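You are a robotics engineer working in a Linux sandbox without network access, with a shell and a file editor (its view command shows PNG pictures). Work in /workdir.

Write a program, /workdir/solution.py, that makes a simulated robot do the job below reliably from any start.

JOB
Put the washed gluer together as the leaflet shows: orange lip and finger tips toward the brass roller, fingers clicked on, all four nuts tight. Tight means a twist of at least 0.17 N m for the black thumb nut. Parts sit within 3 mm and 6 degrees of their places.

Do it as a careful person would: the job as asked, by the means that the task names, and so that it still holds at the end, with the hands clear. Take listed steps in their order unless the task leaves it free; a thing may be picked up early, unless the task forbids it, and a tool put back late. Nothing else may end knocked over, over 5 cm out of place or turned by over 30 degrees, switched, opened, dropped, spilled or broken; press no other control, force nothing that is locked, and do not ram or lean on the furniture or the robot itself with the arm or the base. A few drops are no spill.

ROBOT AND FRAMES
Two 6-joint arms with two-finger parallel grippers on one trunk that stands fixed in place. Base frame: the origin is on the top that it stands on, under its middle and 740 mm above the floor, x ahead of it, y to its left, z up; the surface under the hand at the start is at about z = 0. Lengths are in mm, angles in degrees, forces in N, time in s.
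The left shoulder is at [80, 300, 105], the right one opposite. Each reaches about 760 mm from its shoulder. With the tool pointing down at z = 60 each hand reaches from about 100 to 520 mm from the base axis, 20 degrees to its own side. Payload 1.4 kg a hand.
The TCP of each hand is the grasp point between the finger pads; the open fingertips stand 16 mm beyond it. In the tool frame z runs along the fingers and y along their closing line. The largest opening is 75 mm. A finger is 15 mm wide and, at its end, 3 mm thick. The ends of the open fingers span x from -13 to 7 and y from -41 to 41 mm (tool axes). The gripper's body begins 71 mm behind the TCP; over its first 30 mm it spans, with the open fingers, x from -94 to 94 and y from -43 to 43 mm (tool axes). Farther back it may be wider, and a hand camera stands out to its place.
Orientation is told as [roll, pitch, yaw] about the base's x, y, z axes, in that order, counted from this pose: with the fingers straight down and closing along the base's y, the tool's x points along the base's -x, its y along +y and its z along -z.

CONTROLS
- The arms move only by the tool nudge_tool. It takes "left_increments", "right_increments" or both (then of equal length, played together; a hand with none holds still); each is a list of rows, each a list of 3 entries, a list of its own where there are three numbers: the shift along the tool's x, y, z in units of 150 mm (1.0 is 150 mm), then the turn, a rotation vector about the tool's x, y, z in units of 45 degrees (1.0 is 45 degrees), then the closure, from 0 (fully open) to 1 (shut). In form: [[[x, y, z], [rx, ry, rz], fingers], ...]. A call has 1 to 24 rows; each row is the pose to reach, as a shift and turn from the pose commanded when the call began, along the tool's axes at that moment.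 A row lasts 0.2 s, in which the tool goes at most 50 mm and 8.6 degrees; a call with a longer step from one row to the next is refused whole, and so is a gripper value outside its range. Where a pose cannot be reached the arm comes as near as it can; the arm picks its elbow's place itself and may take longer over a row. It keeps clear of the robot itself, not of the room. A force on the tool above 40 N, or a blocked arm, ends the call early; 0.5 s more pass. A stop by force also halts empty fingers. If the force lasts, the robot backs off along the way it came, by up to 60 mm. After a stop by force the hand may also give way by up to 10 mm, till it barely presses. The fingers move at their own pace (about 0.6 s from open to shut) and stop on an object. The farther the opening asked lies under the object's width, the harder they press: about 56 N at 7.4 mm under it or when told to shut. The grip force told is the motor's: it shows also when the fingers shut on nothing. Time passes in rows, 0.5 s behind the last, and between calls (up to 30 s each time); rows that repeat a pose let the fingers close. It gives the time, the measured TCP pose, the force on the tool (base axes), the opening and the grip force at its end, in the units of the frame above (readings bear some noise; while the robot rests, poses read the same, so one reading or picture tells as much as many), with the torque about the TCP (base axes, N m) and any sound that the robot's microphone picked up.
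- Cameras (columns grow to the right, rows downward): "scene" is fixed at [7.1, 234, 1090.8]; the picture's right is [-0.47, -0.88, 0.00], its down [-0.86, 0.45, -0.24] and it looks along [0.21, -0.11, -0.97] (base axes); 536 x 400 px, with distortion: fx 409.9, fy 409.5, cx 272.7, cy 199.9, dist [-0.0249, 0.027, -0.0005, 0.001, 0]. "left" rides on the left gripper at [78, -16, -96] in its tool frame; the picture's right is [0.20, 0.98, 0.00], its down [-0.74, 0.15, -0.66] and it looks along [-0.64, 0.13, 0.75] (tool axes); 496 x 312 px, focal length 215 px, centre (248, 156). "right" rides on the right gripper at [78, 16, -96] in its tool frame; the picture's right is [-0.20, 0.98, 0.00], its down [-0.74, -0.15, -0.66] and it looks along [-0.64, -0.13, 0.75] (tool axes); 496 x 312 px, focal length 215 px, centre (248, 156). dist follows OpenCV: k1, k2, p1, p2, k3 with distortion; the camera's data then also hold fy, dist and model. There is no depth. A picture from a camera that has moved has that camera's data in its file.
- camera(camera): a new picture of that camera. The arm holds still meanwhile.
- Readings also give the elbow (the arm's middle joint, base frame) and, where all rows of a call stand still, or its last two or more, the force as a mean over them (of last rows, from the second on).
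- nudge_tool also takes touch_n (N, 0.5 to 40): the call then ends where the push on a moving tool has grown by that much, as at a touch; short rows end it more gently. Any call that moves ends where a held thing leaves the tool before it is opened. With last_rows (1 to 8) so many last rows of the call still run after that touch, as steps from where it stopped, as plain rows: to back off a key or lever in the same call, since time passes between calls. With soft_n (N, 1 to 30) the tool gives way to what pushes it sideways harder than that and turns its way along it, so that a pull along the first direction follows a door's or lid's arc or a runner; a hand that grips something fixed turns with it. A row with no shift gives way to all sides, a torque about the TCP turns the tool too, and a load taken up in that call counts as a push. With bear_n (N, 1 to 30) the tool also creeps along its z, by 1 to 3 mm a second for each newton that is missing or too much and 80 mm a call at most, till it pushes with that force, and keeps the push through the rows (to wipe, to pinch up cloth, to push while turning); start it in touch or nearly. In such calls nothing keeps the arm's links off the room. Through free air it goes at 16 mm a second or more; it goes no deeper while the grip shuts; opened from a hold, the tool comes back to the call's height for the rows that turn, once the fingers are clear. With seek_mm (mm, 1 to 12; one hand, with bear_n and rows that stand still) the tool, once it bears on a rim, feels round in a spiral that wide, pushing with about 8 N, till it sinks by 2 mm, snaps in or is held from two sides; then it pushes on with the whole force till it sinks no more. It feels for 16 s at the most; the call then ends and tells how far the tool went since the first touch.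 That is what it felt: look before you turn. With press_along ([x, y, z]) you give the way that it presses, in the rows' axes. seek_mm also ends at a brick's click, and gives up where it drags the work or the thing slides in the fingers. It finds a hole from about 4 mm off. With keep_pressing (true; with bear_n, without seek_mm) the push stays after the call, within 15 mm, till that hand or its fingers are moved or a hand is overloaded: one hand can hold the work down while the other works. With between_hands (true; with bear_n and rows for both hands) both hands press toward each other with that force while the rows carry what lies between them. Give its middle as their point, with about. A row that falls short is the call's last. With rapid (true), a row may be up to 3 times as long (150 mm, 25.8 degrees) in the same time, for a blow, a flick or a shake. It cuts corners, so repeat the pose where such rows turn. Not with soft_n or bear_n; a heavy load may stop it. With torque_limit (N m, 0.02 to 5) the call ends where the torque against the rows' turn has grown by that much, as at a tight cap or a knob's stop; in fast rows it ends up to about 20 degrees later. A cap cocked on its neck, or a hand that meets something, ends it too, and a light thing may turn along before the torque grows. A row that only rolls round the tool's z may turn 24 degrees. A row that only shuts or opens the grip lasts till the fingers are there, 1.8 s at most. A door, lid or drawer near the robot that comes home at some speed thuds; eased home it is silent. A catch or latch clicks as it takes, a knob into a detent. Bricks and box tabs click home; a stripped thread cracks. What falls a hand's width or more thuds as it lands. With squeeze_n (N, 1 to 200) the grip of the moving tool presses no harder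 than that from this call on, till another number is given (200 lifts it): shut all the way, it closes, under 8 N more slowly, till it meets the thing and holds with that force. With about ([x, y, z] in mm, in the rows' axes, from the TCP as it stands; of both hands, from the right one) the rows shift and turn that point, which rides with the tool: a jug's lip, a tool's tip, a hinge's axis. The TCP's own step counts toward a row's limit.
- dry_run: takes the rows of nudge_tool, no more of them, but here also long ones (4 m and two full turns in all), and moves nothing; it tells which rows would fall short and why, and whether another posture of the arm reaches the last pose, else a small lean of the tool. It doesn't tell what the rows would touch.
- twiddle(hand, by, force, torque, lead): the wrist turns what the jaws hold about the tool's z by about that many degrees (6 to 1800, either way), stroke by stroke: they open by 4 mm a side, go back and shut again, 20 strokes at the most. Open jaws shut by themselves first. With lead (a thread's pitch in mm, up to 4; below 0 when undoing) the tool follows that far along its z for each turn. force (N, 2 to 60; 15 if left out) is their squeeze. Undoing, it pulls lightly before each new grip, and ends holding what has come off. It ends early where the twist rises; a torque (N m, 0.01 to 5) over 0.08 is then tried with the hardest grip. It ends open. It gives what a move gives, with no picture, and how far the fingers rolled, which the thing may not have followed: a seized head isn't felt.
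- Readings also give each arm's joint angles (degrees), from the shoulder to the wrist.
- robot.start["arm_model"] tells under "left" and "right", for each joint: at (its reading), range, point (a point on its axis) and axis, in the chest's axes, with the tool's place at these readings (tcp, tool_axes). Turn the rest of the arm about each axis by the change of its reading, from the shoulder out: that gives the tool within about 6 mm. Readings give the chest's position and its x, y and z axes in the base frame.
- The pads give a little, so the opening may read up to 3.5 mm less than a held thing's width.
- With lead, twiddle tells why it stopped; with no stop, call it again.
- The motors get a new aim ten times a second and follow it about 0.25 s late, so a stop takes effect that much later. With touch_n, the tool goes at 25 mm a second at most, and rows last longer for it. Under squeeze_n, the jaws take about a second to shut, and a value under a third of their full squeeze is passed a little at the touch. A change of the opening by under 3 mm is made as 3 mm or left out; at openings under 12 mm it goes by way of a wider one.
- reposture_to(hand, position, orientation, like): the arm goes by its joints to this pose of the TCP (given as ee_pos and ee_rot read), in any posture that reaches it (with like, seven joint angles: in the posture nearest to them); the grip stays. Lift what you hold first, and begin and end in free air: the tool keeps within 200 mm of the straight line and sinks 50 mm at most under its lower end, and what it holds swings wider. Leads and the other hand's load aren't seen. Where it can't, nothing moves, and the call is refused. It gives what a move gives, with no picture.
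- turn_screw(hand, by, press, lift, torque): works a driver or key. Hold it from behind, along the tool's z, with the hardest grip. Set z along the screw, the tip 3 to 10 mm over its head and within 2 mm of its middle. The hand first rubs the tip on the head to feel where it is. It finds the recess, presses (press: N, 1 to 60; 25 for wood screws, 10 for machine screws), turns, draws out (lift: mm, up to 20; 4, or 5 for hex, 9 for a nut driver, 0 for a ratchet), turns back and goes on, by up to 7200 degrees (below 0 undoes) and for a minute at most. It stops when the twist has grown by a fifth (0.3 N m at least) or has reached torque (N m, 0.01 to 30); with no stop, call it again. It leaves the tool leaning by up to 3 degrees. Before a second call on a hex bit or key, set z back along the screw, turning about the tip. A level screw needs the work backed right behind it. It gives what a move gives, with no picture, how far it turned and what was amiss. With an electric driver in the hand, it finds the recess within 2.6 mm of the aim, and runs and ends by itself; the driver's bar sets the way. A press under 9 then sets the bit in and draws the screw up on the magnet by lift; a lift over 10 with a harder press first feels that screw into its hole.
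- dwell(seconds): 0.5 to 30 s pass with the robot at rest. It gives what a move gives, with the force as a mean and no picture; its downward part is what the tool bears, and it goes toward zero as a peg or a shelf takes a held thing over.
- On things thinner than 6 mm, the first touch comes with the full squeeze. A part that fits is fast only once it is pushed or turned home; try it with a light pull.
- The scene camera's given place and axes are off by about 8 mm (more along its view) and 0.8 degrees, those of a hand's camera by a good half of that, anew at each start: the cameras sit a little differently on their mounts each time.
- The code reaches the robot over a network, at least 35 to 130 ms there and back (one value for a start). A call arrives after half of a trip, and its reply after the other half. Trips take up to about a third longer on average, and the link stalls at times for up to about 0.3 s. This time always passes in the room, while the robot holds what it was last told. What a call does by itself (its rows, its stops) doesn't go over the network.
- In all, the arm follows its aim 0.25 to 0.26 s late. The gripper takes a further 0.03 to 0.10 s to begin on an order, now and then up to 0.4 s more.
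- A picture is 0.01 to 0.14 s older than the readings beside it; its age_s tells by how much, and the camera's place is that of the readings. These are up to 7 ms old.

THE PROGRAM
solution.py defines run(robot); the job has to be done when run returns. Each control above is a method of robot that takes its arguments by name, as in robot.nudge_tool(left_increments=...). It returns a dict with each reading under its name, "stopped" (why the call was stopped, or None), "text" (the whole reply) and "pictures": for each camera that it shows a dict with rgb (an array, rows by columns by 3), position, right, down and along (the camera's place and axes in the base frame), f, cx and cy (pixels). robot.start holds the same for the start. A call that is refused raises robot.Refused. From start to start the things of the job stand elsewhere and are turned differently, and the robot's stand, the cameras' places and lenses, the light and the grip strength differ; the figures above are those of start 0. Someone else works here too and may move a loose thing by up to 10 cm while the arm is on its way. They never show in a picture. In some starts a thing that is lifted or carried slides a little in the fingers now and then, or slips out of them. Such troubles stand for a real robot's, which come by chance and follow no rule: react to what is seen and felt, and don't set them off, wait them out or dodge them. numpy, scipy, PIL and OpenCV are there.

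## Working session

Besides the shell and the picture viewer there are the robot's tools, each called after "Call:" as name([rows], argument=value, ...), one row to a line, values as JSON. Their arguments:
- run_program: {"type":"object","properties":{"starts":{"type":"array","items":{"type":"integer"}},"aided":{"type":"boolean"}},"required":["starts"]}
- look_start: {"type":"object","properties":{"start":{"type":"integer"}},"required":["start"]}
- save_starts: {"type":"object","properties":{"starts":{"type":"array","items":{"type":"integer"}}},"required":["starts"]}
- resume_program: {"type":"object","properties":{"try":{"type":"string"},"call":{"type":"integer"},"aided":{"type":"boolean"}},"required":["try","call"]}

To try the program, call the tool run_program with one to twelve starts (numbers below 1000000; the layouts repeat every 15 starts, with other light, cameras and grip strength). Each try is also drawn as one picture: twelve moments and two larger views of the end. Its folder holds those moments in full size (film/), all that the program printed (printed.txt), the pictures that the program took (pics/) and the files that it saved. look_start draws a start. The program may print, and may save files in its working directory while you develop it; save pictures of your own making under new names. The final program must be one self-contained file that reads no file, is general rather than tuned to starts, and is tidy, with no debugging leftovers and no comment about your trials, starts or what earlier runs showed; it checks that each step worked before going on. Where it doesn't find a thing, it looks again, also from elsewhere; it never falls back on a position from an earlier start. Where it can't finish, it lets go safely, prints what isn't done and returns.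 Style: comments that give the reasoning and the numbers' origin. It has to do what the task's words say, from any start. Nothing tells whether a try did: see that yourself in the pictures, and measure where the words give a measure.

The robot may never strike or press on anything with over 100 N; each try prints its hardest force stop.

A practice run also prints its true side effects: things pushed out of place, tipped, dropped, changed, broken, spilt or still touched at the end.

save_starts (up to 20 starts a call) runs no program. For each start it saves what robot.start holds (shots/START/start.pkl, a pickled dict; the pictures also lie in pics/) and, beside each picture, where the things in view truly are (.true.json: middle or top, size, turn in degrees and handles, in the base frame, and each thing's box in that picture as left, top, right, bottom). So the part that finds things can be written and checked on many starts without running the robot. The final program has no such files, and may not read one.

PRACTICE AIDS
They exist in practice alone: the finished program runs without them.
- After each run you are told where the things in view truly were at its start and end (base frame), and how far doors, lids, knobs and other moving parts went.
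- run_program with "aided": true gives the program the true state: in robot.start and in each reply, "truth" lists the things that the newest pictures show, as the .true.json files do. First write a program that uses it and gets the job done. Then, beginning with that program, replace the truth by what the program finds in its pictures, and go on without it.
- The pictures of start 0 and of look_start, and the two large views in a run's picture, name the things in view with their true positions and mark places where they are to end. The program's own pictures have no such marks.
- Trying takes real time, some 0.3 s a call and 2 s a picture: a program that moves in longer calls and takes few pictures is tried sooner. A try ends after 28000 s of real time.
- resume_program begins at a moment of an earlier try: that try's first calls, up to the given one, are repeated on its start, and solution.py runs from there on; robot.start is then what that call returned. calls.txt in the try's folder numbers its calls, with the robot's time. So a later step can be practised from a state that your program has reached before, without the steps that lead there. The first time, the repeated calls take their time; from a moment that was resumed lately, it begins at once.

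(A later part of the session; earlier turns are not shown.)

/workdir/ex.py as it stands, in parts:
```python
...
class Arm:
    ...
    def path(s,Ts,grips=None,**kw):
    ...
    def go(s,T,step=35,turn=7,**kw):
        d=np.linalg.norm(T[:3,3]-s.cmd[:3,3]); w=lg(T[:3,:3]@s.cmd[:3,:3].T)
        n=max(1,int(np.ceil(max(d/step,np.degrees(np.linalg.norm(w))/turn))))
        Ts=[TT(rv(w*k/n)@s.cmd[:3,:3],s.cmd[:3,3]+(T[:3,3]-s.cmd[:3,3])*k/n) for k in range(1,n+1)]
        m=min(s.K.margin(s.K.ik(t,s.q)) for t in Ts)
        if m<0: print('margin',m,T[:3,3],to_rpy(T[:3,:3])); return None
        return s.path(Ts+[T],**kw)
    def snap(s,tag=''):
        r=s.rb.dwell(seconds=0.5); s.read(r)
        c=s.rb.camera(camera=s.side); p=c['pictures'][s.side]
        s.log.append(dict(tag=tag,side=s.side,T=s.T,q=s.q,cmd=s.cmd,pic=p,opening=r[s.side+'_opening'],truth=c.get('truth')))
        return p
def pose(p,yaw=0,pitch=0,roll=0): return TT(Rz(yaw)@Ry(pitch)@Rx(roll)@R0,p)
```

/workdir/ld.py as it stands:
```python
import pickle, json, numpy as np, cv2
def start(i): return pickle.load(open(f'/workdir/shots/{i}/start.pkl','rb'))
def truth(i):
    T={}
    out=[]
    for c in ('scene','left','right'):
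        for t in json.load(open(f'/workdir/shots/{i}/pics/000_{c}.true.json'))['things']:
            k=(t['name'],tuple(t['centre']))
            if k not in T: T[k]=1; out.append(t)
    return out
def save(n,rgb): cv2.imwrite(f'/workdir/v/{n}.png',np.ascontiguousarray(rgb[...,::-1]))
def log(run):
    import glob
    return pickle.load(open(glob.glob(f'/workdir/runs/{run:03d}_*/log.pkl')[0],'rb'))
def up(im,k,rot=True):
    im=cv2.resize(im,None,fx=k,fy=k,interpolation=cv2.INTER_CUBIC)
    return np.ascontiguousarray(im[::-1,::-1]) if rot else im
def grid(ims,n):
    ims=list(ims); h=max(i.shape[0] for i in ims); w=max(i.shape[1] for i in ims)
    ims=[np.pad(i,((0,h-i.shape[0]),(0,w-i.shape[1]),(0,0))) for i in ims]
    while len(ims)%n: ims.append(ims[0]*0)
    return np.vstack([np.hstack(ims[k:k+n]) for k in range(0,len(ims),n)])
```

View /workdir/v/a.png

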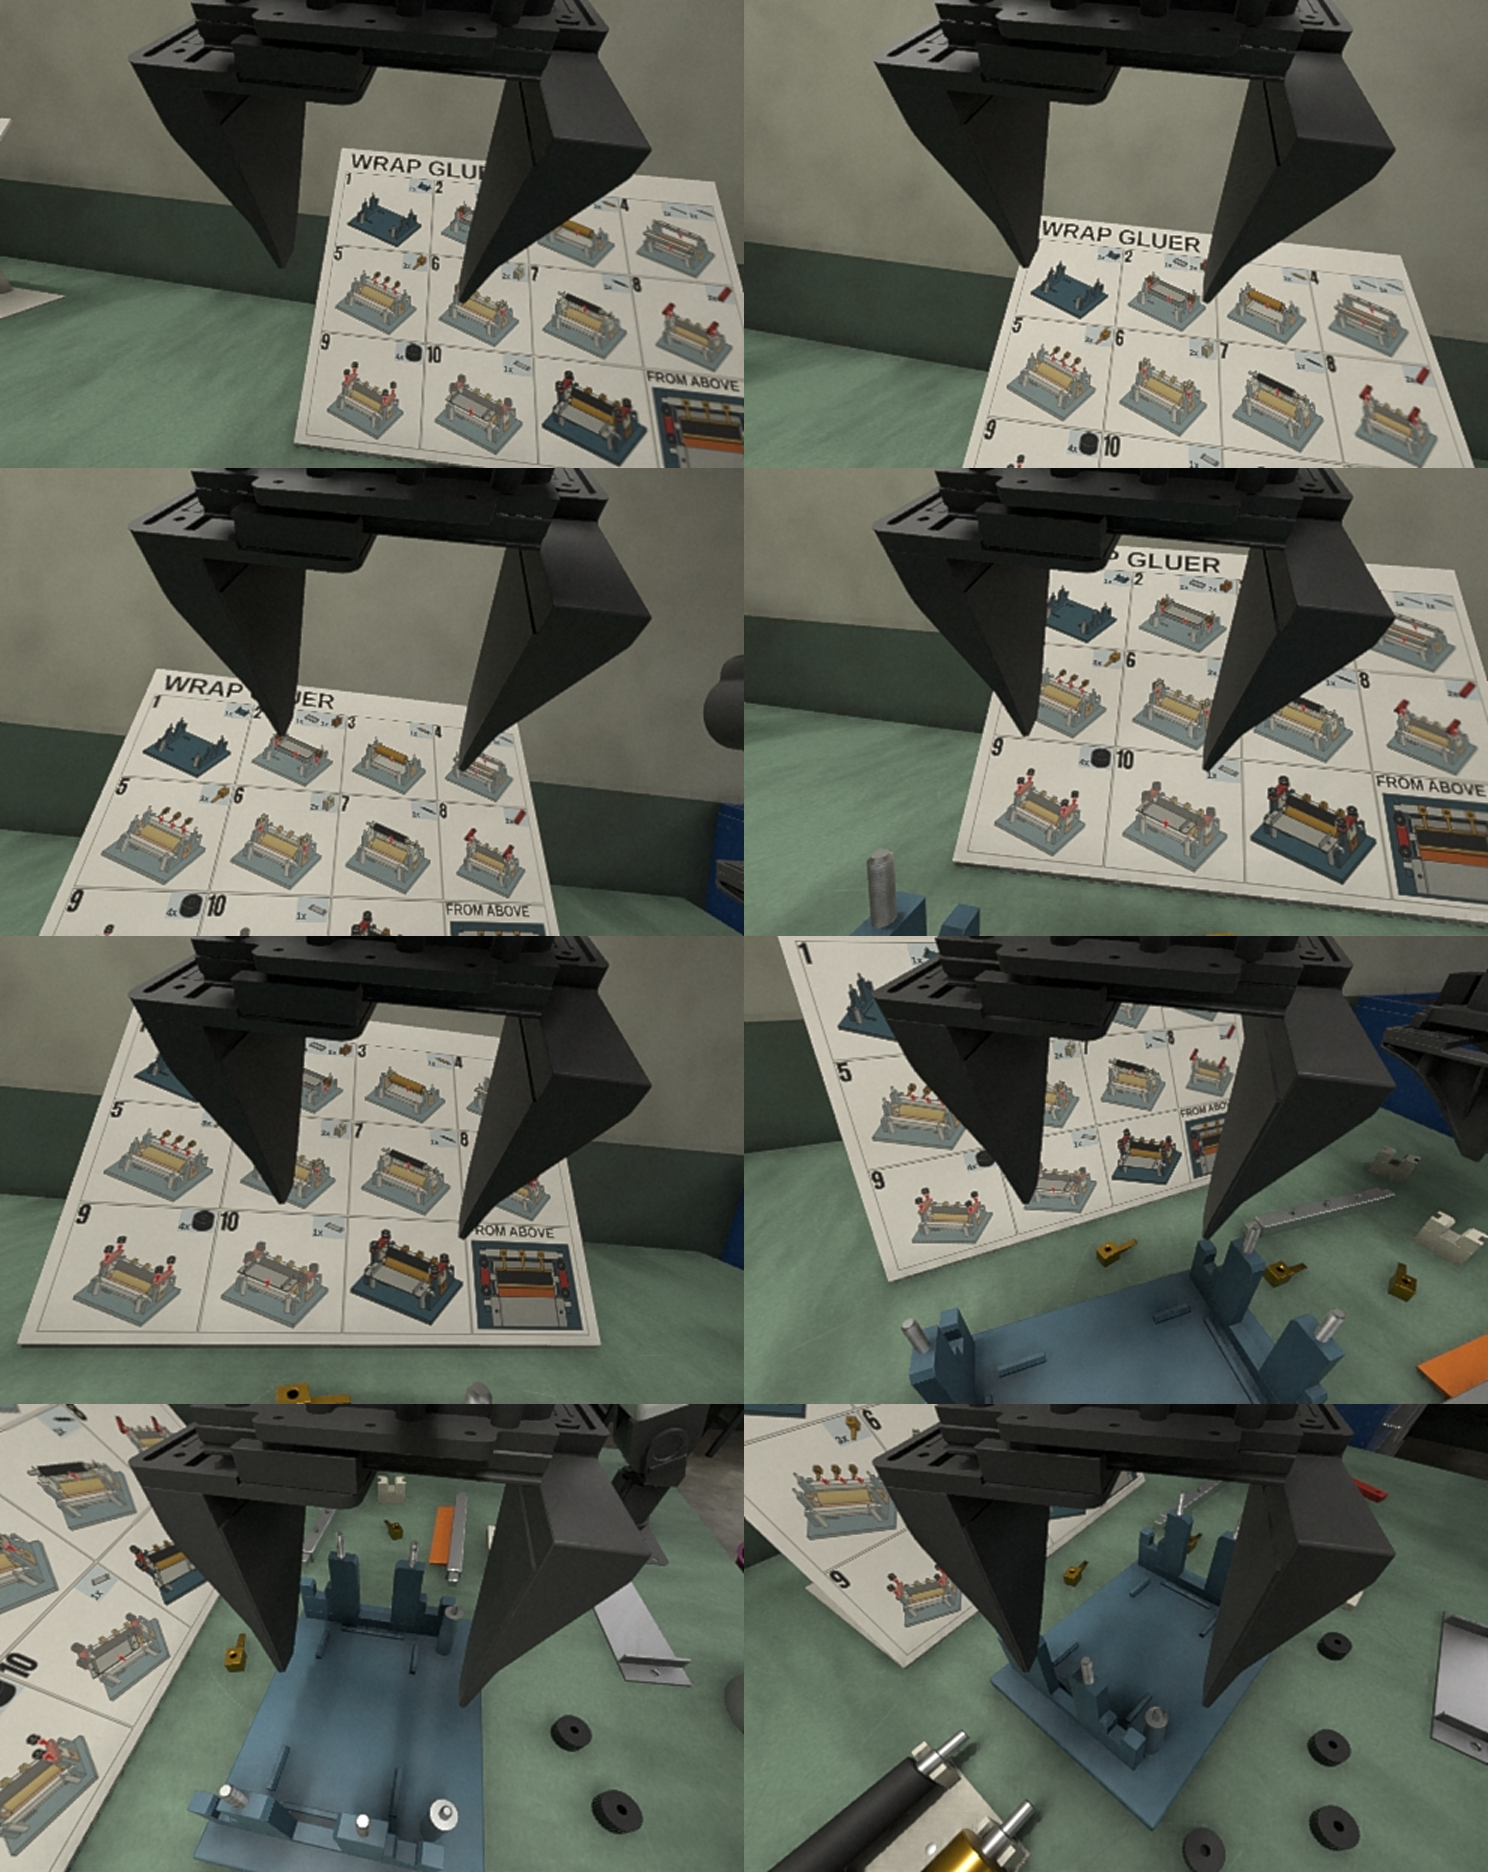

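```bash
cd /workdir; python3 -c "
from ld import *; from kin import *
d=start(4)
def bp(p,uv,z=0):
    v=p['along']+p['right']*(uv[0]-p['cx'])/p['f']+p['down']*(uv[1]-p['cy'])/p['f']
    return p['position']+v*(z-p['position'][2])/v[2]
p=d['pictures']['scene']
a=bp(p,np.array([368,205])/1.7); b=bp(p,np.array([635,175])/1.7)
for z in range(200,330,20):
    c=bp(p,np.array([330,5])/1.7,z); print(z,c,(c-a)@(b-a)/np.linalg.norm(b-a),np.linalg.norm(c-a))
L=log(4)
def ray(l,u,v):
    p=l['pic']; u=495-u/1.5; v=311-v/1.5
    d=p['along']+p['right']*(u-p['cx'])/p['f']+p['down']*(v-p['cy'])/p['f']; return p['position'],d/np.linalg.norm(d)
A=0;B=0
for i,u,v in [(0,342,149),(1,1043-744,216),(2,157,201)]:
    o,dd=ray(L[i],u,v); M=np.eye(3)-np.outer(dd,dd); A=A+M;B=B+M@o
print(np.linalg.solve(A,B))
for l in L[:3]:
    p=l['pic']; C=TT(np.c_[p['right'],p['down'],p['along']],p['position']); print(np.round(inv(l['T'])@C,3))
"
```

```text
200 [710.40164678 234.80293266 200.        ] -11.343576458673867 285.7216961883641
220 [692.65894595 232.22950303 220.        ] -9.410292955721335 288.18702289460464
240 [674.91624512 229.6560734  240.        ] -7.477009452768713 293.1031978716568
260 [657.17354429 227.08264377 260.        ] -5.54372594981615 300.34989759606117
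280 [639.43084346 224.50921414 280.        ] -3.6104424468635616 309.7636023082342
300 [621.68814263 221.93578451 300.        ] -1.6771589439109713 321.15380986315586
320 [603.9454418  219.36235487 320.        ] 0.25612455904162307 334.3185633642004
[654.91893411 223.80632382 258.25290796]
[[  0.203  -0.739  -0.643  78.331]
 [  0.979   0.153   0.133 -16.182]
 [ -0.     -0.656   0.754 -96.643]
 [  0.      0.      0.      1.   ]]
[[  0.202  -0.739  -0.643  78.002]
 [  0.979   0.152   0.132 -15.855]
 [  0.     -0.656   0.755 -96.814]
 [  0.      0.      0.      1.   ]]
[[  0.203  -0.739  -0.643  77.901]
 [  0.979   0.153   0.133 -16.267]
 [  0.     -0.656   0.754 -96.459]
 [  0.      0.      0.      1.   ]]
```

```bash
cd /workdir; cat > solution.py <<'E'
import sys; sys.path.insert(0,'/workdir')
from ex import *
def run(robot):
    log=[]
    L=Arm(robot,'left',log); R=Arm(robot,'right',log)
    L.go(pose([370,250,200],0,-20)); R.go(pose([370,-280,200],0,-20))
    def panel(A,col,row,pit):
        y=216-8-101*(col+.5); s=8+87*(row+.5)+(22 if row else 10); x=507+(216-y)*0.036
        p=np.array([x+s*.5,y,s*.866])+38*np.array([-.866,0,.5])
        p[1]+= 8 if A is L else -8
        yaw=-8 if A is L else 8
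        A.go(pose(p+[-20,0,20],yaw,pit)); A.go(pose(p,yaw,pit)); A.snap(f'p{col}{row}'); A.go(pose(p+[-20,0,20],yaw,pit))
    L.go(pose([450,200,240],0,-55))
    for c,r,pit in [(0,2,-60),(1,2,-60),(1,1,-55),(0,1,-55),(0,0,-25),(1,0,-25)]: panel(L,c,r,pit)
    L.go(pose([400,100,180],0,-25)); L.go(pose([370,300,200],0,-20))
    R.go(pose([450,-200,240],0,-55))
    for c,r,pit in [(3,2,-60),(2,2,-60),(2,1,-55),(3,1,-55),(3,0,-40),(2,0,-25)]: panel(R,c,r,pit)
    R.go(pose([400,-100,180],0,-25)); R.go(pose([370,-300,200],0,-20))
    for p,yaw,pit in [([350,120,135],-90,0),([350,80,135],-90,0),([350,20,150],-90,-20),([350,-20,130],-90,-40),([350,0,130],-90,-55),([350,80,170],-45,-20),([380,130,130],-20,-5),([350,150,140],0,0),([400,150,150],0,-20),([360,60,150],0,-15),([370,60,150],0,-45),([360,-30,150],0,-25),([330,160,150],30,-10)]:
        if L.go(pose(p,yaw,pit)): L.snap('frame')
    L.go(pose([300,300,150],0,0))
    for p,yaw,pit in [([330,-100,150],45,-10),([350,-20,135],90,0),([350,40,130],90,-10),([350,100,140],90,-30),([350,140,130],90,-50),([370,40,150],45,-25),([370,-40,140],0,-10),([420,-40,140],0,-25)]:
        if R.go(pose(p,yaw,pit)): R.snap('frame')
    R.go(pose([330,-200,150],0,0))
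    def look(A,c,tag,views,h=35):
        for yaw,pit in views:
            T=pose([c[0],c[1],c[2]+h],yaw,pit); T[:3,3]-=T[:3,0]*15
            U=T.copy(); U[2,3]=max(T[2,3],100)
            if A.go(U) is None: continue
            if A.go(T): A.snap(tag)
            A.go(U)
    V=[(0,0),(0,-30),(80,0),(80,-30),(-70,-10)]
    look(R,[379,-282,32],'nylon',V,25)
    look(R,[291,-208,16],'wiper',V,30)
    look(R,[291,-280,16],'wiper',[(0,-20),(80,-30)],30)
    look(R,[453,-208,22],'peg',[(0,-10),(0,-30),(80,-10),(80,-30)],30)
    look(R,[378,-198,14],'finger',V,25)
    look(R,[283,-390,10],'cap',[(0,0),(0,-30),(-70,-10)],25)
    R.go(pose([230,-200,120],30,0))
    look(R,[106,-103,14],'plate',[(90,0),(90,-30),(20,0),(140,0)],40)
    R.go(pose([300,-300,120],0,0))
    look(L,[253,399,30],'bronze',V,25)
    look(L,[213,280,24],'pan',[(0,0),(0,-15),(80,0),(-70,-10)],35)
    look(L,[350,315,46],'rollers',[(0,0),(0,-30),(-80,0),(80,-30)],35)
    look(L,[350,240,46],'rollers',[(0,0),(0,-30)],35)
    look(L,[224,163,13],'nut',[(0,0),(-60,-25)],25)
    pickle.dump(log,open('log.pkl','wb'))
E
```

```text
(no output)
```

Call:
run_program(starts=[4], aided=true)

```text
start 4: the program ran to its end; ended at 440 s after 354 calls; force stops 0; side effects: none; picture: runs/005_start4/film.png
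truly, at the start (base frame, mm): nylon bearing middle [379.0, -282.0, 16.0], turned -79.0 degrees; red cheek cap middle [294.0, 482.0, 5.0], turned -75.0 degrees; bronze bearing middle [211.0, 504.0, 15.0], turned -67.0 degrees; nylon bearing middle [485.0, -356.0, 16.0], turned -68.0 degrees; red cheek cap middle [283.0, -390.0, 5.0], turned -108.0 degrees; steel glue pan middle [213.0, 280.0, 12.0], turned -98.0 degrees; brass glue roller middle [324.0, 315.0, 25.0], turned -90.0 degrees; black rubber roller middle [396.0, 315.0, 25.0], turned -90.0 degrees; orange wiper bar middle [291.0, -208.0, 8.0], turned -91.0 degrees; peg bar middle [453.0, -208.0, 11.0], turned -92.0 degrees; steel feed plate middle [106.0, -103.0, 7.0], turned -85.0 degrees; black thumb nut middle [166.0, 96.0, 7.0], turned -105.0 degrees; black thumb nut middle [224.0, 163.0, 7.0], turned -93.0 degrees; black thumb nut middle [186.0, 45.0, 7.0], turned -118.0 degrees; black thumb nut middle [214.0, -57.0, 7.0], turned -74.0 degrees; brass stripper finger middle [476.0, 19.0, 7.0], turned 17.0 degrees
truly, at the end (base frame, mm): bronze bearing middle [253.0, 399.0, 15.0], turned -99.0 degrees; nylon bearing middle [379.0, -282.0, 16.0], turned -79.0 degrees; red cheek cap middle [294.0, 482.0, 5.0], turned -75.0 degrees; bronze bearing middle [211.0, 504.0, 15.0], turned -67.0 degrees; nylon bearing middle [485.0, -356.0, 16.0], turned -68.0 degrees; red cheek cap middle [283.0, -390.0, 5.0], turned -108.0 degrees; steel glue pan middle [213.0, 280.0, 12.0], turned -98.0 degrees; brass glue roller middle [324.0, 315.0, 25.0], turned -90.0 degrees; black rubber roller middle [396.0, 315.0, 25.0], turned -90.0 degrees; orange wiper bar middle [291.0, -208.0, 8.0], turned -91.0 degrees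; peg bar middle [453.0, -208.0, 11.0], turned -92.0 degrees; steel feed plate middle [106.0, -103.0, 7.0], turned -85.0 degrees; black thumb nut middle [166.0, 96.0, 7.0], turned -105.0 degrees; black thumb nut middle [224.0, 163.0, 7.0], turned -93.0 degrees; black thumb nut middle [186.0, 45.0, 7.0], turned -118.0 degrees; black thumb nut middle [214.0, -57.0, 7.0], turned -74.0 degrees
margin -4.492521273941705 [350. -20. 135.] [ 0.  0. 90.]
margin -0.920101054518625 [350.  40. 130.] [  0. -10.  90.]
```

```bash
cd /workdir; python3 -c "
from ld import *
L=log(5); print([(i,l['tag']) for i,l in enumerate(L)])
print(set(t['name'] for l in L for t in l['truth']))
print([t for t in L[14]['truth'] if 'nut' not in t['name']][-3:])
o={l['tag']:l for l in L}
save('a',grid([up(o[f'p{c}{r}']['pic']['rgb'][0:190,130:370],2) for r in (2,1,0) for c in range(4)],4))"
```

```text
[(0, 'p02'), (1, 'p12'), (2, 'p11'), (3, 'p01'), (4, 'p00'), (5, 'p10'), (6, 'p32'), (7, 'p22'), (8, 'p21'), (9, 'p31'), (10, 'p30'), (11, 'p20'), (12, 'frame'), (13, 'frame'), (14, 'frame'), (15, 'frame'), (16, 'frame'), (17, 'frame'), (18, 'frame'), (19, 'frame'), (20, 'frame'), (21, 'frame'), (22, 'frame'), (23, 'frame'), (24, 'frame'), (25, 'frame'), (26, 'frame'), (27, 'frame'), (28, 'frame'), (29, 'frame'), (30, 'frame'), (31, 'nylon'), (32, 'nylon'), (33, 'nylon'), (34, 'nylon'), (35, 'nylon'), (36, 'wiper'), (37, 'wiper'), (38, 'wiper'), (39, 'wiper'), (40, 'wiper'), (41, 'wiper'), (42, 'wiper'), (43, 'peg'), (44, 'peg'), (45, 'peg'), (46, 'peg'), (47, 'finger'), (48, 'finger'), (49, 'finger'), (50, 'finger'), (51, 'finger'), (52, 'cap'), (53, 'cap'), (54, 'cap'), (55, 'plate'), (56, 'plate'), (57, 'plate'), (58, 'plate'), (59, 'bronze'), (60, 'bronze'), (61, 'bronze'), (62, 'bronze'), (63, 'bronze'),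 (64, 'pan'), (65, 'pan'), (66, 'pan'), (67, 'pan'), (68, 'rollers'), (69, 'rollers'), (70, 'rollers'), (71, 'rollers'), (72, 'rollers'), (73, 'rollers'), (74, 'nut'), (75, 'nut')]
{'brass stripper finger', 'peg bar', 'red cheek cap', 'nylon bearing', 'steel feed plate', 'black rubber roller', 'brass glue roller', 'black thumb nut', 'steel glue pan', 'orange wiper bar', 'bronze bearing'}
[{'name': 'peg bar', 'centre': [453.0, -208.0, 11.0], 'size': [196.0, 16.0, 22.0], 'yaw': -92.0, 'tilt': 0, 'foot_top_z': [0.0, 23.0]}, {'name': 'steel feed plate', 'centre': [106.0, -103.0, 7.0], 'size': [164.0, 56.0, 14.0], 'yaw': -85.0, 'tilt': 0, 'foot_top_z': [0.0, 14.0]}, {'name': 'brass stripper finger', 'centre': [476.0, 19.0, 7.0], 'size': [14.0, 43.0, 14.0], 'yaw': 17.0, 'tilt': 0, 'foot_top_z': [0.0, 14.0]}]
```

View /workdir/v/a.png

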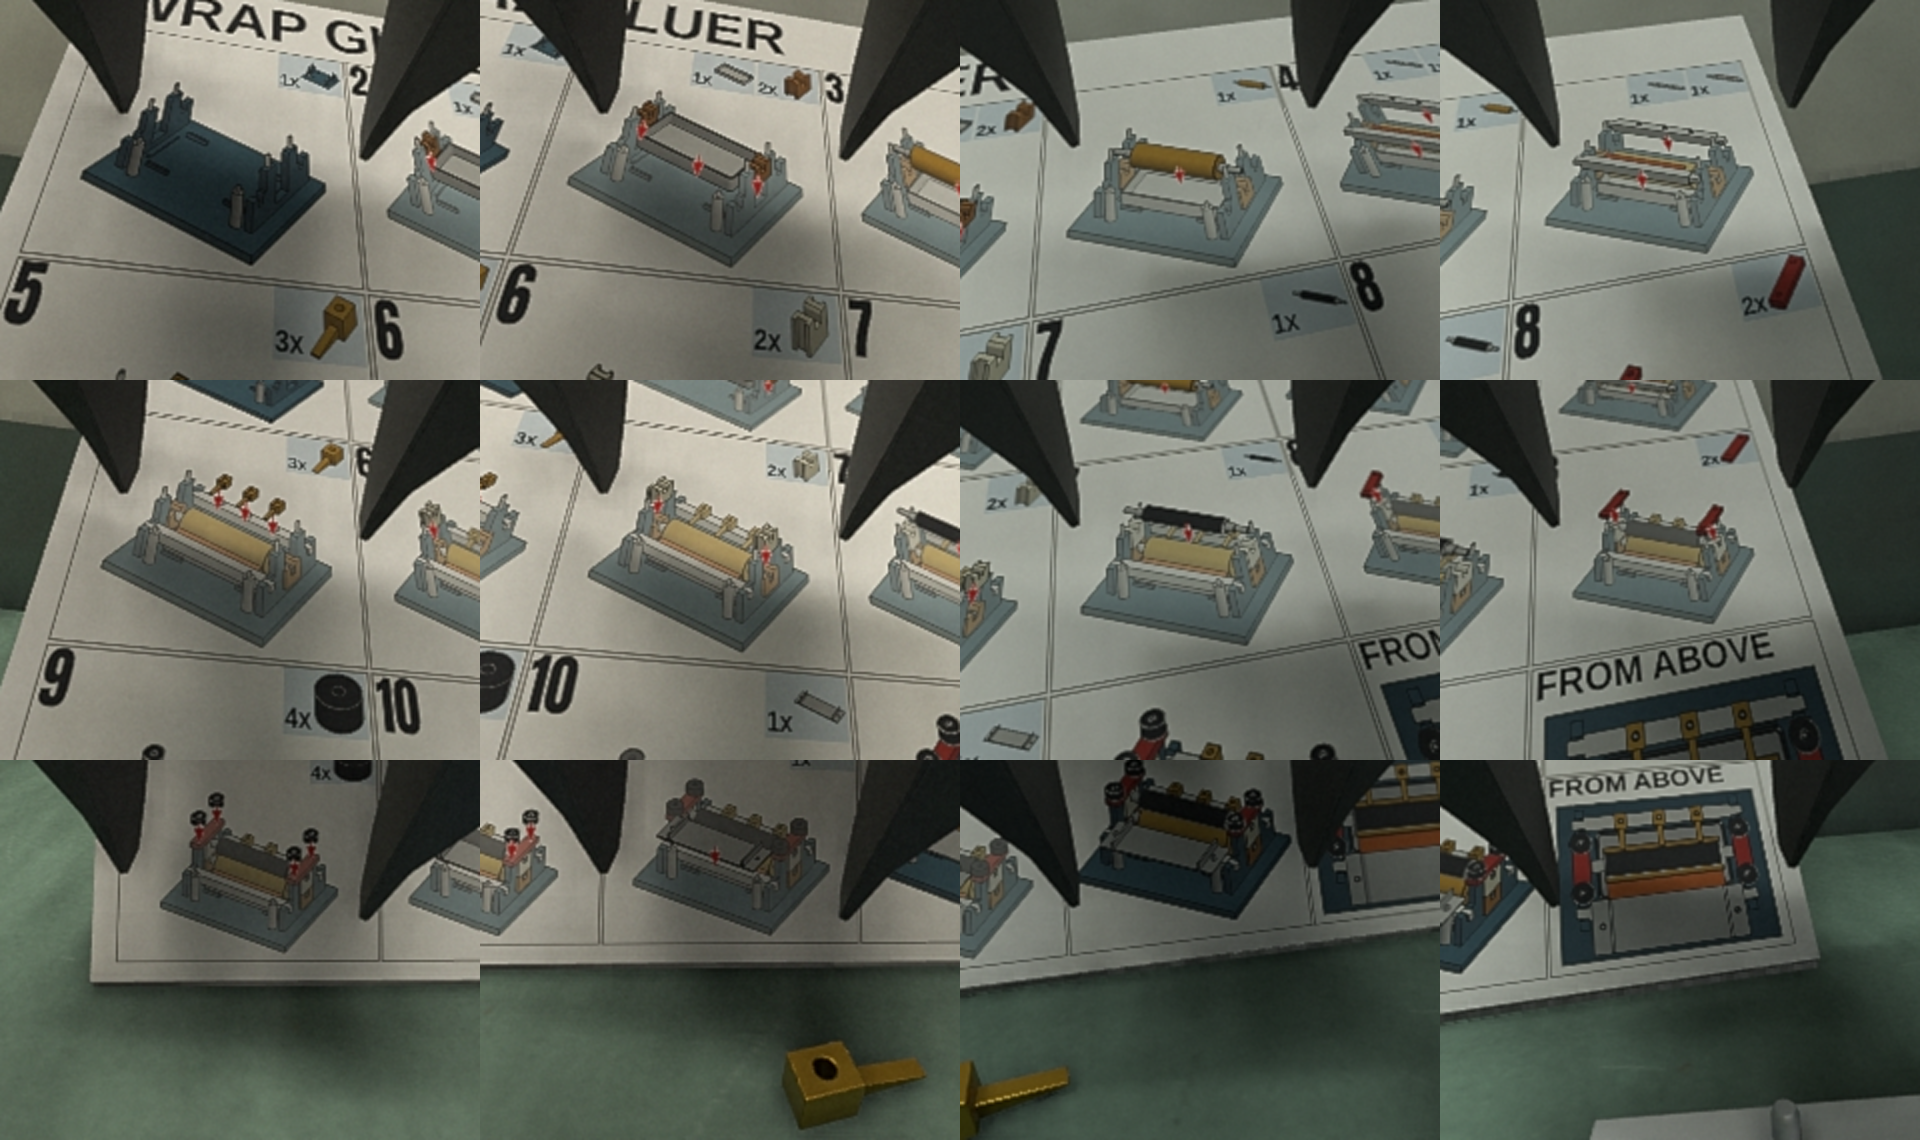

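```bash
cd /workdir; python3 -c "
from ld import *
L=log(5)
def g(im): return (255*(im/255.)**0.7).astype('uint8')
save('a',grid([up(g(L[i]['pic']['rgb'][0:260,40:460]),2.2) for i in (12,13,14,15,17,18)],2))
save('b',grid([up(g(L[i]['pic']['rgb'][0:260,40:460]),2.2) for i in (19,21,23,25,26,29)],2))"
```

```text
(no output)
```

View /workdir/v/a.png

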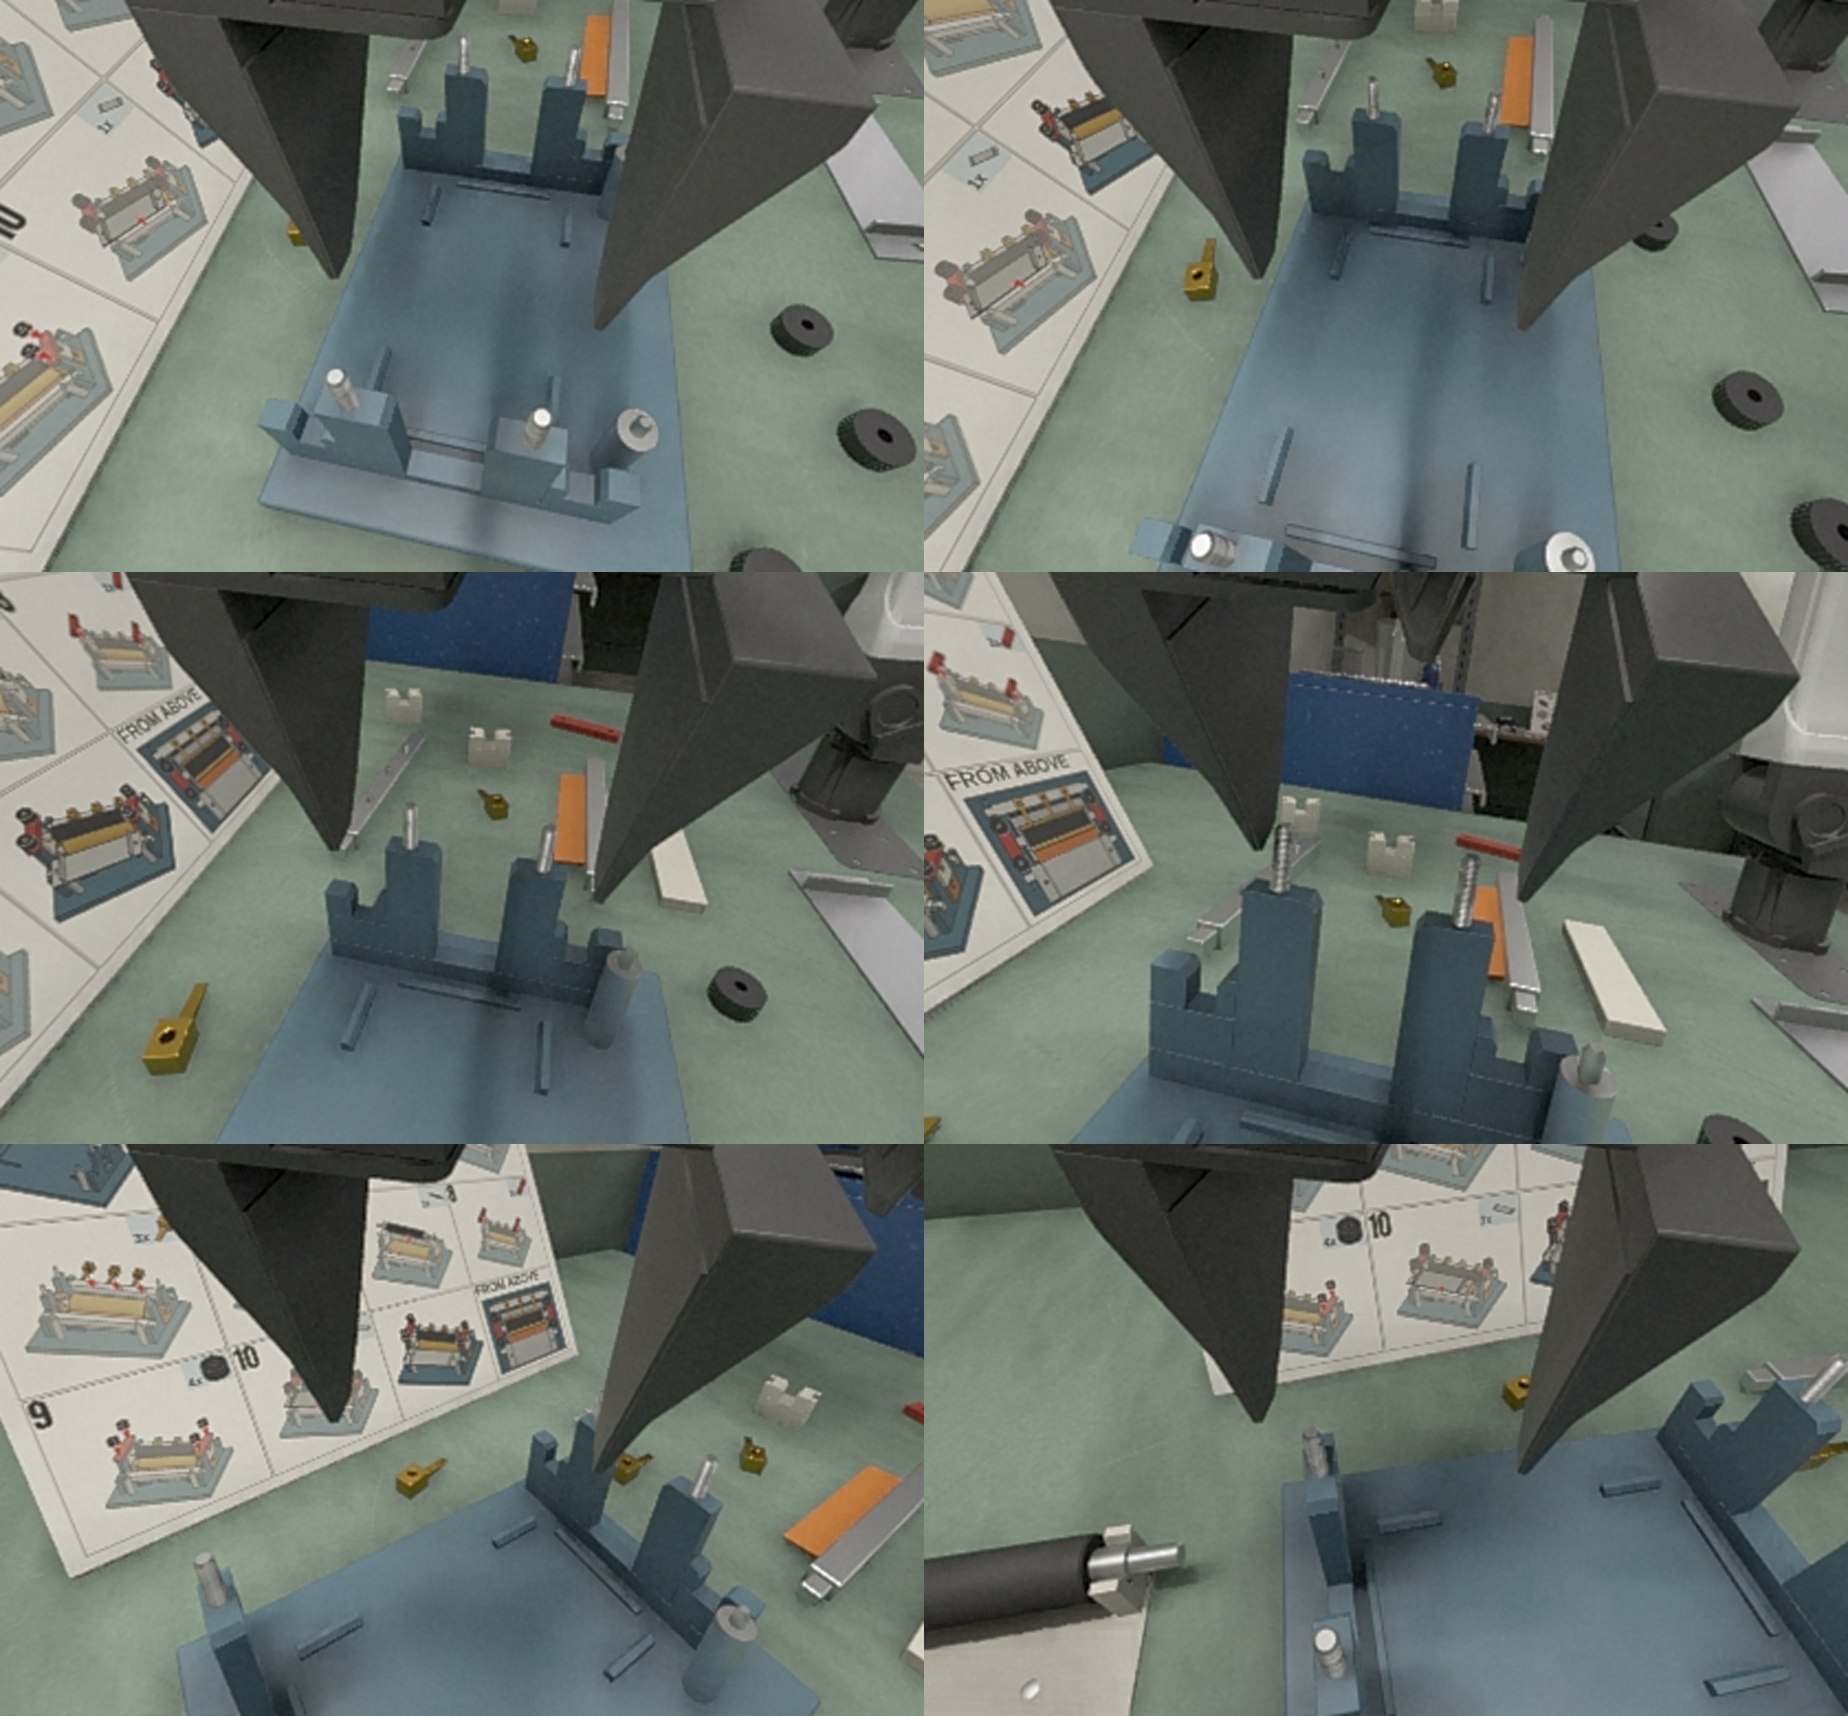

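View /workdir/v/b.png

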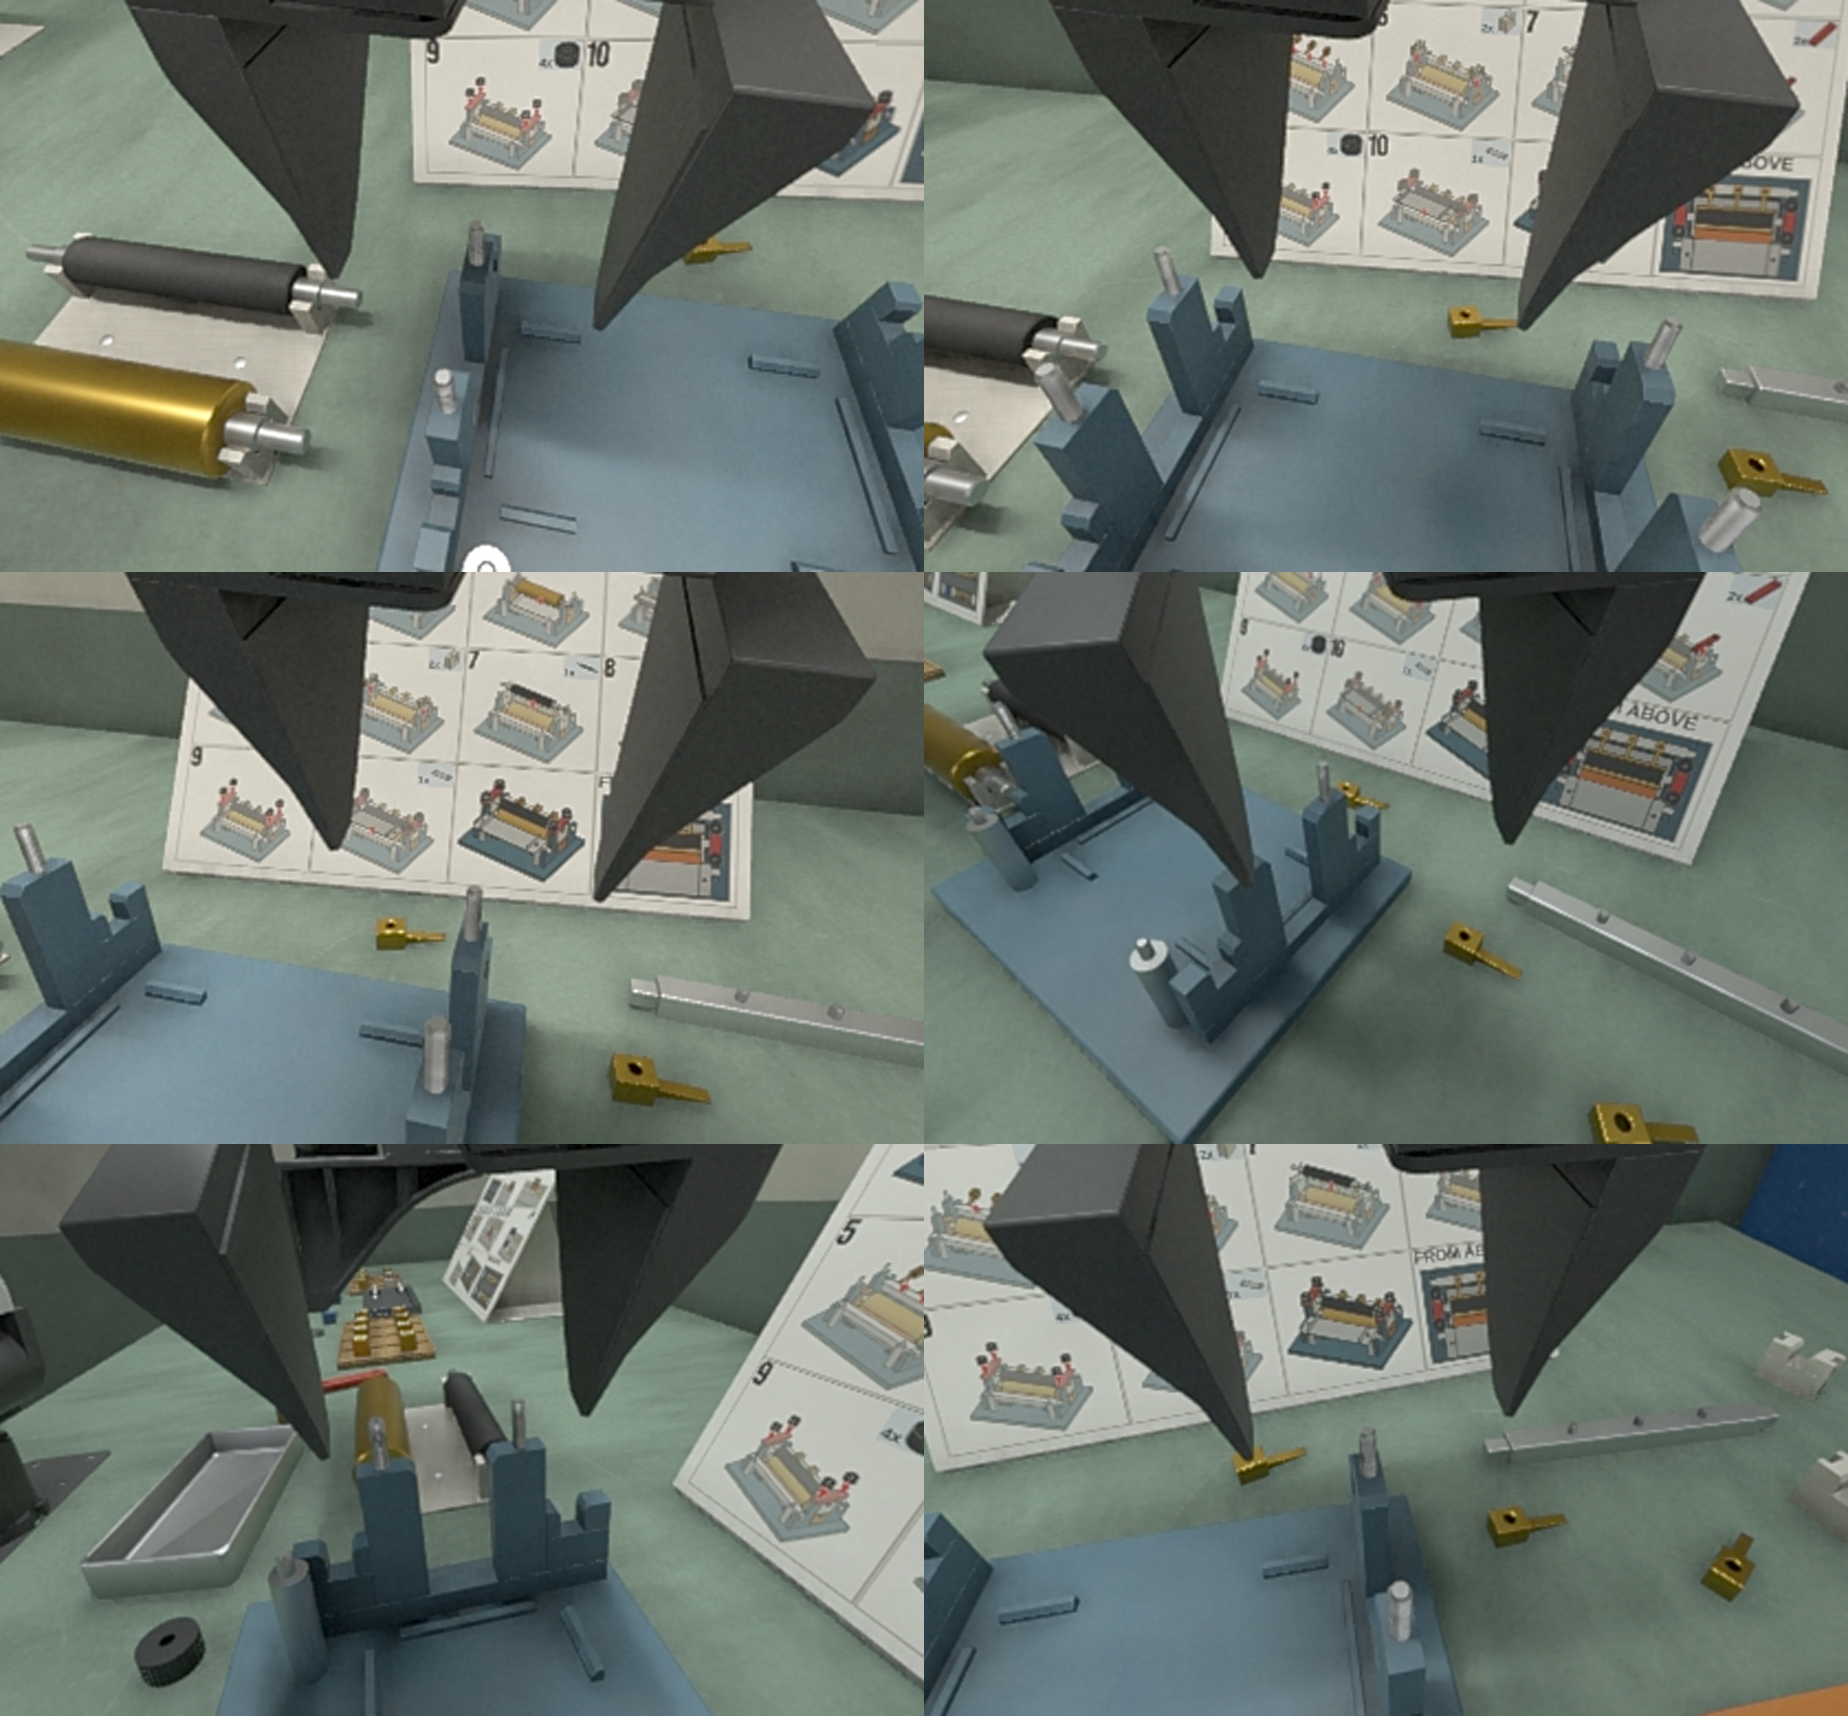

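```bash
cd /workdir; cat >> ld.py <<'E'
def gam(im,g=0.7): return (255*(im/255.)**g).astype('uint8')
E
python3 -c "
from ld import *
L=log(5)
save('a',grid([up(gam(L[i]['pic']['rgb'][45:195,175:325]),2.5) for i in (31,32,33,34,35,59,60,61,62,63,47,48,49,50,51)],5))
save('b',grid([up(gam(L[i]['pic']['rgb'][0:200,70:430]),1.7) for i in (36,39,41,42,43,46,52,54,55,56,57,58)],3))"
```

```text
(no output)
```

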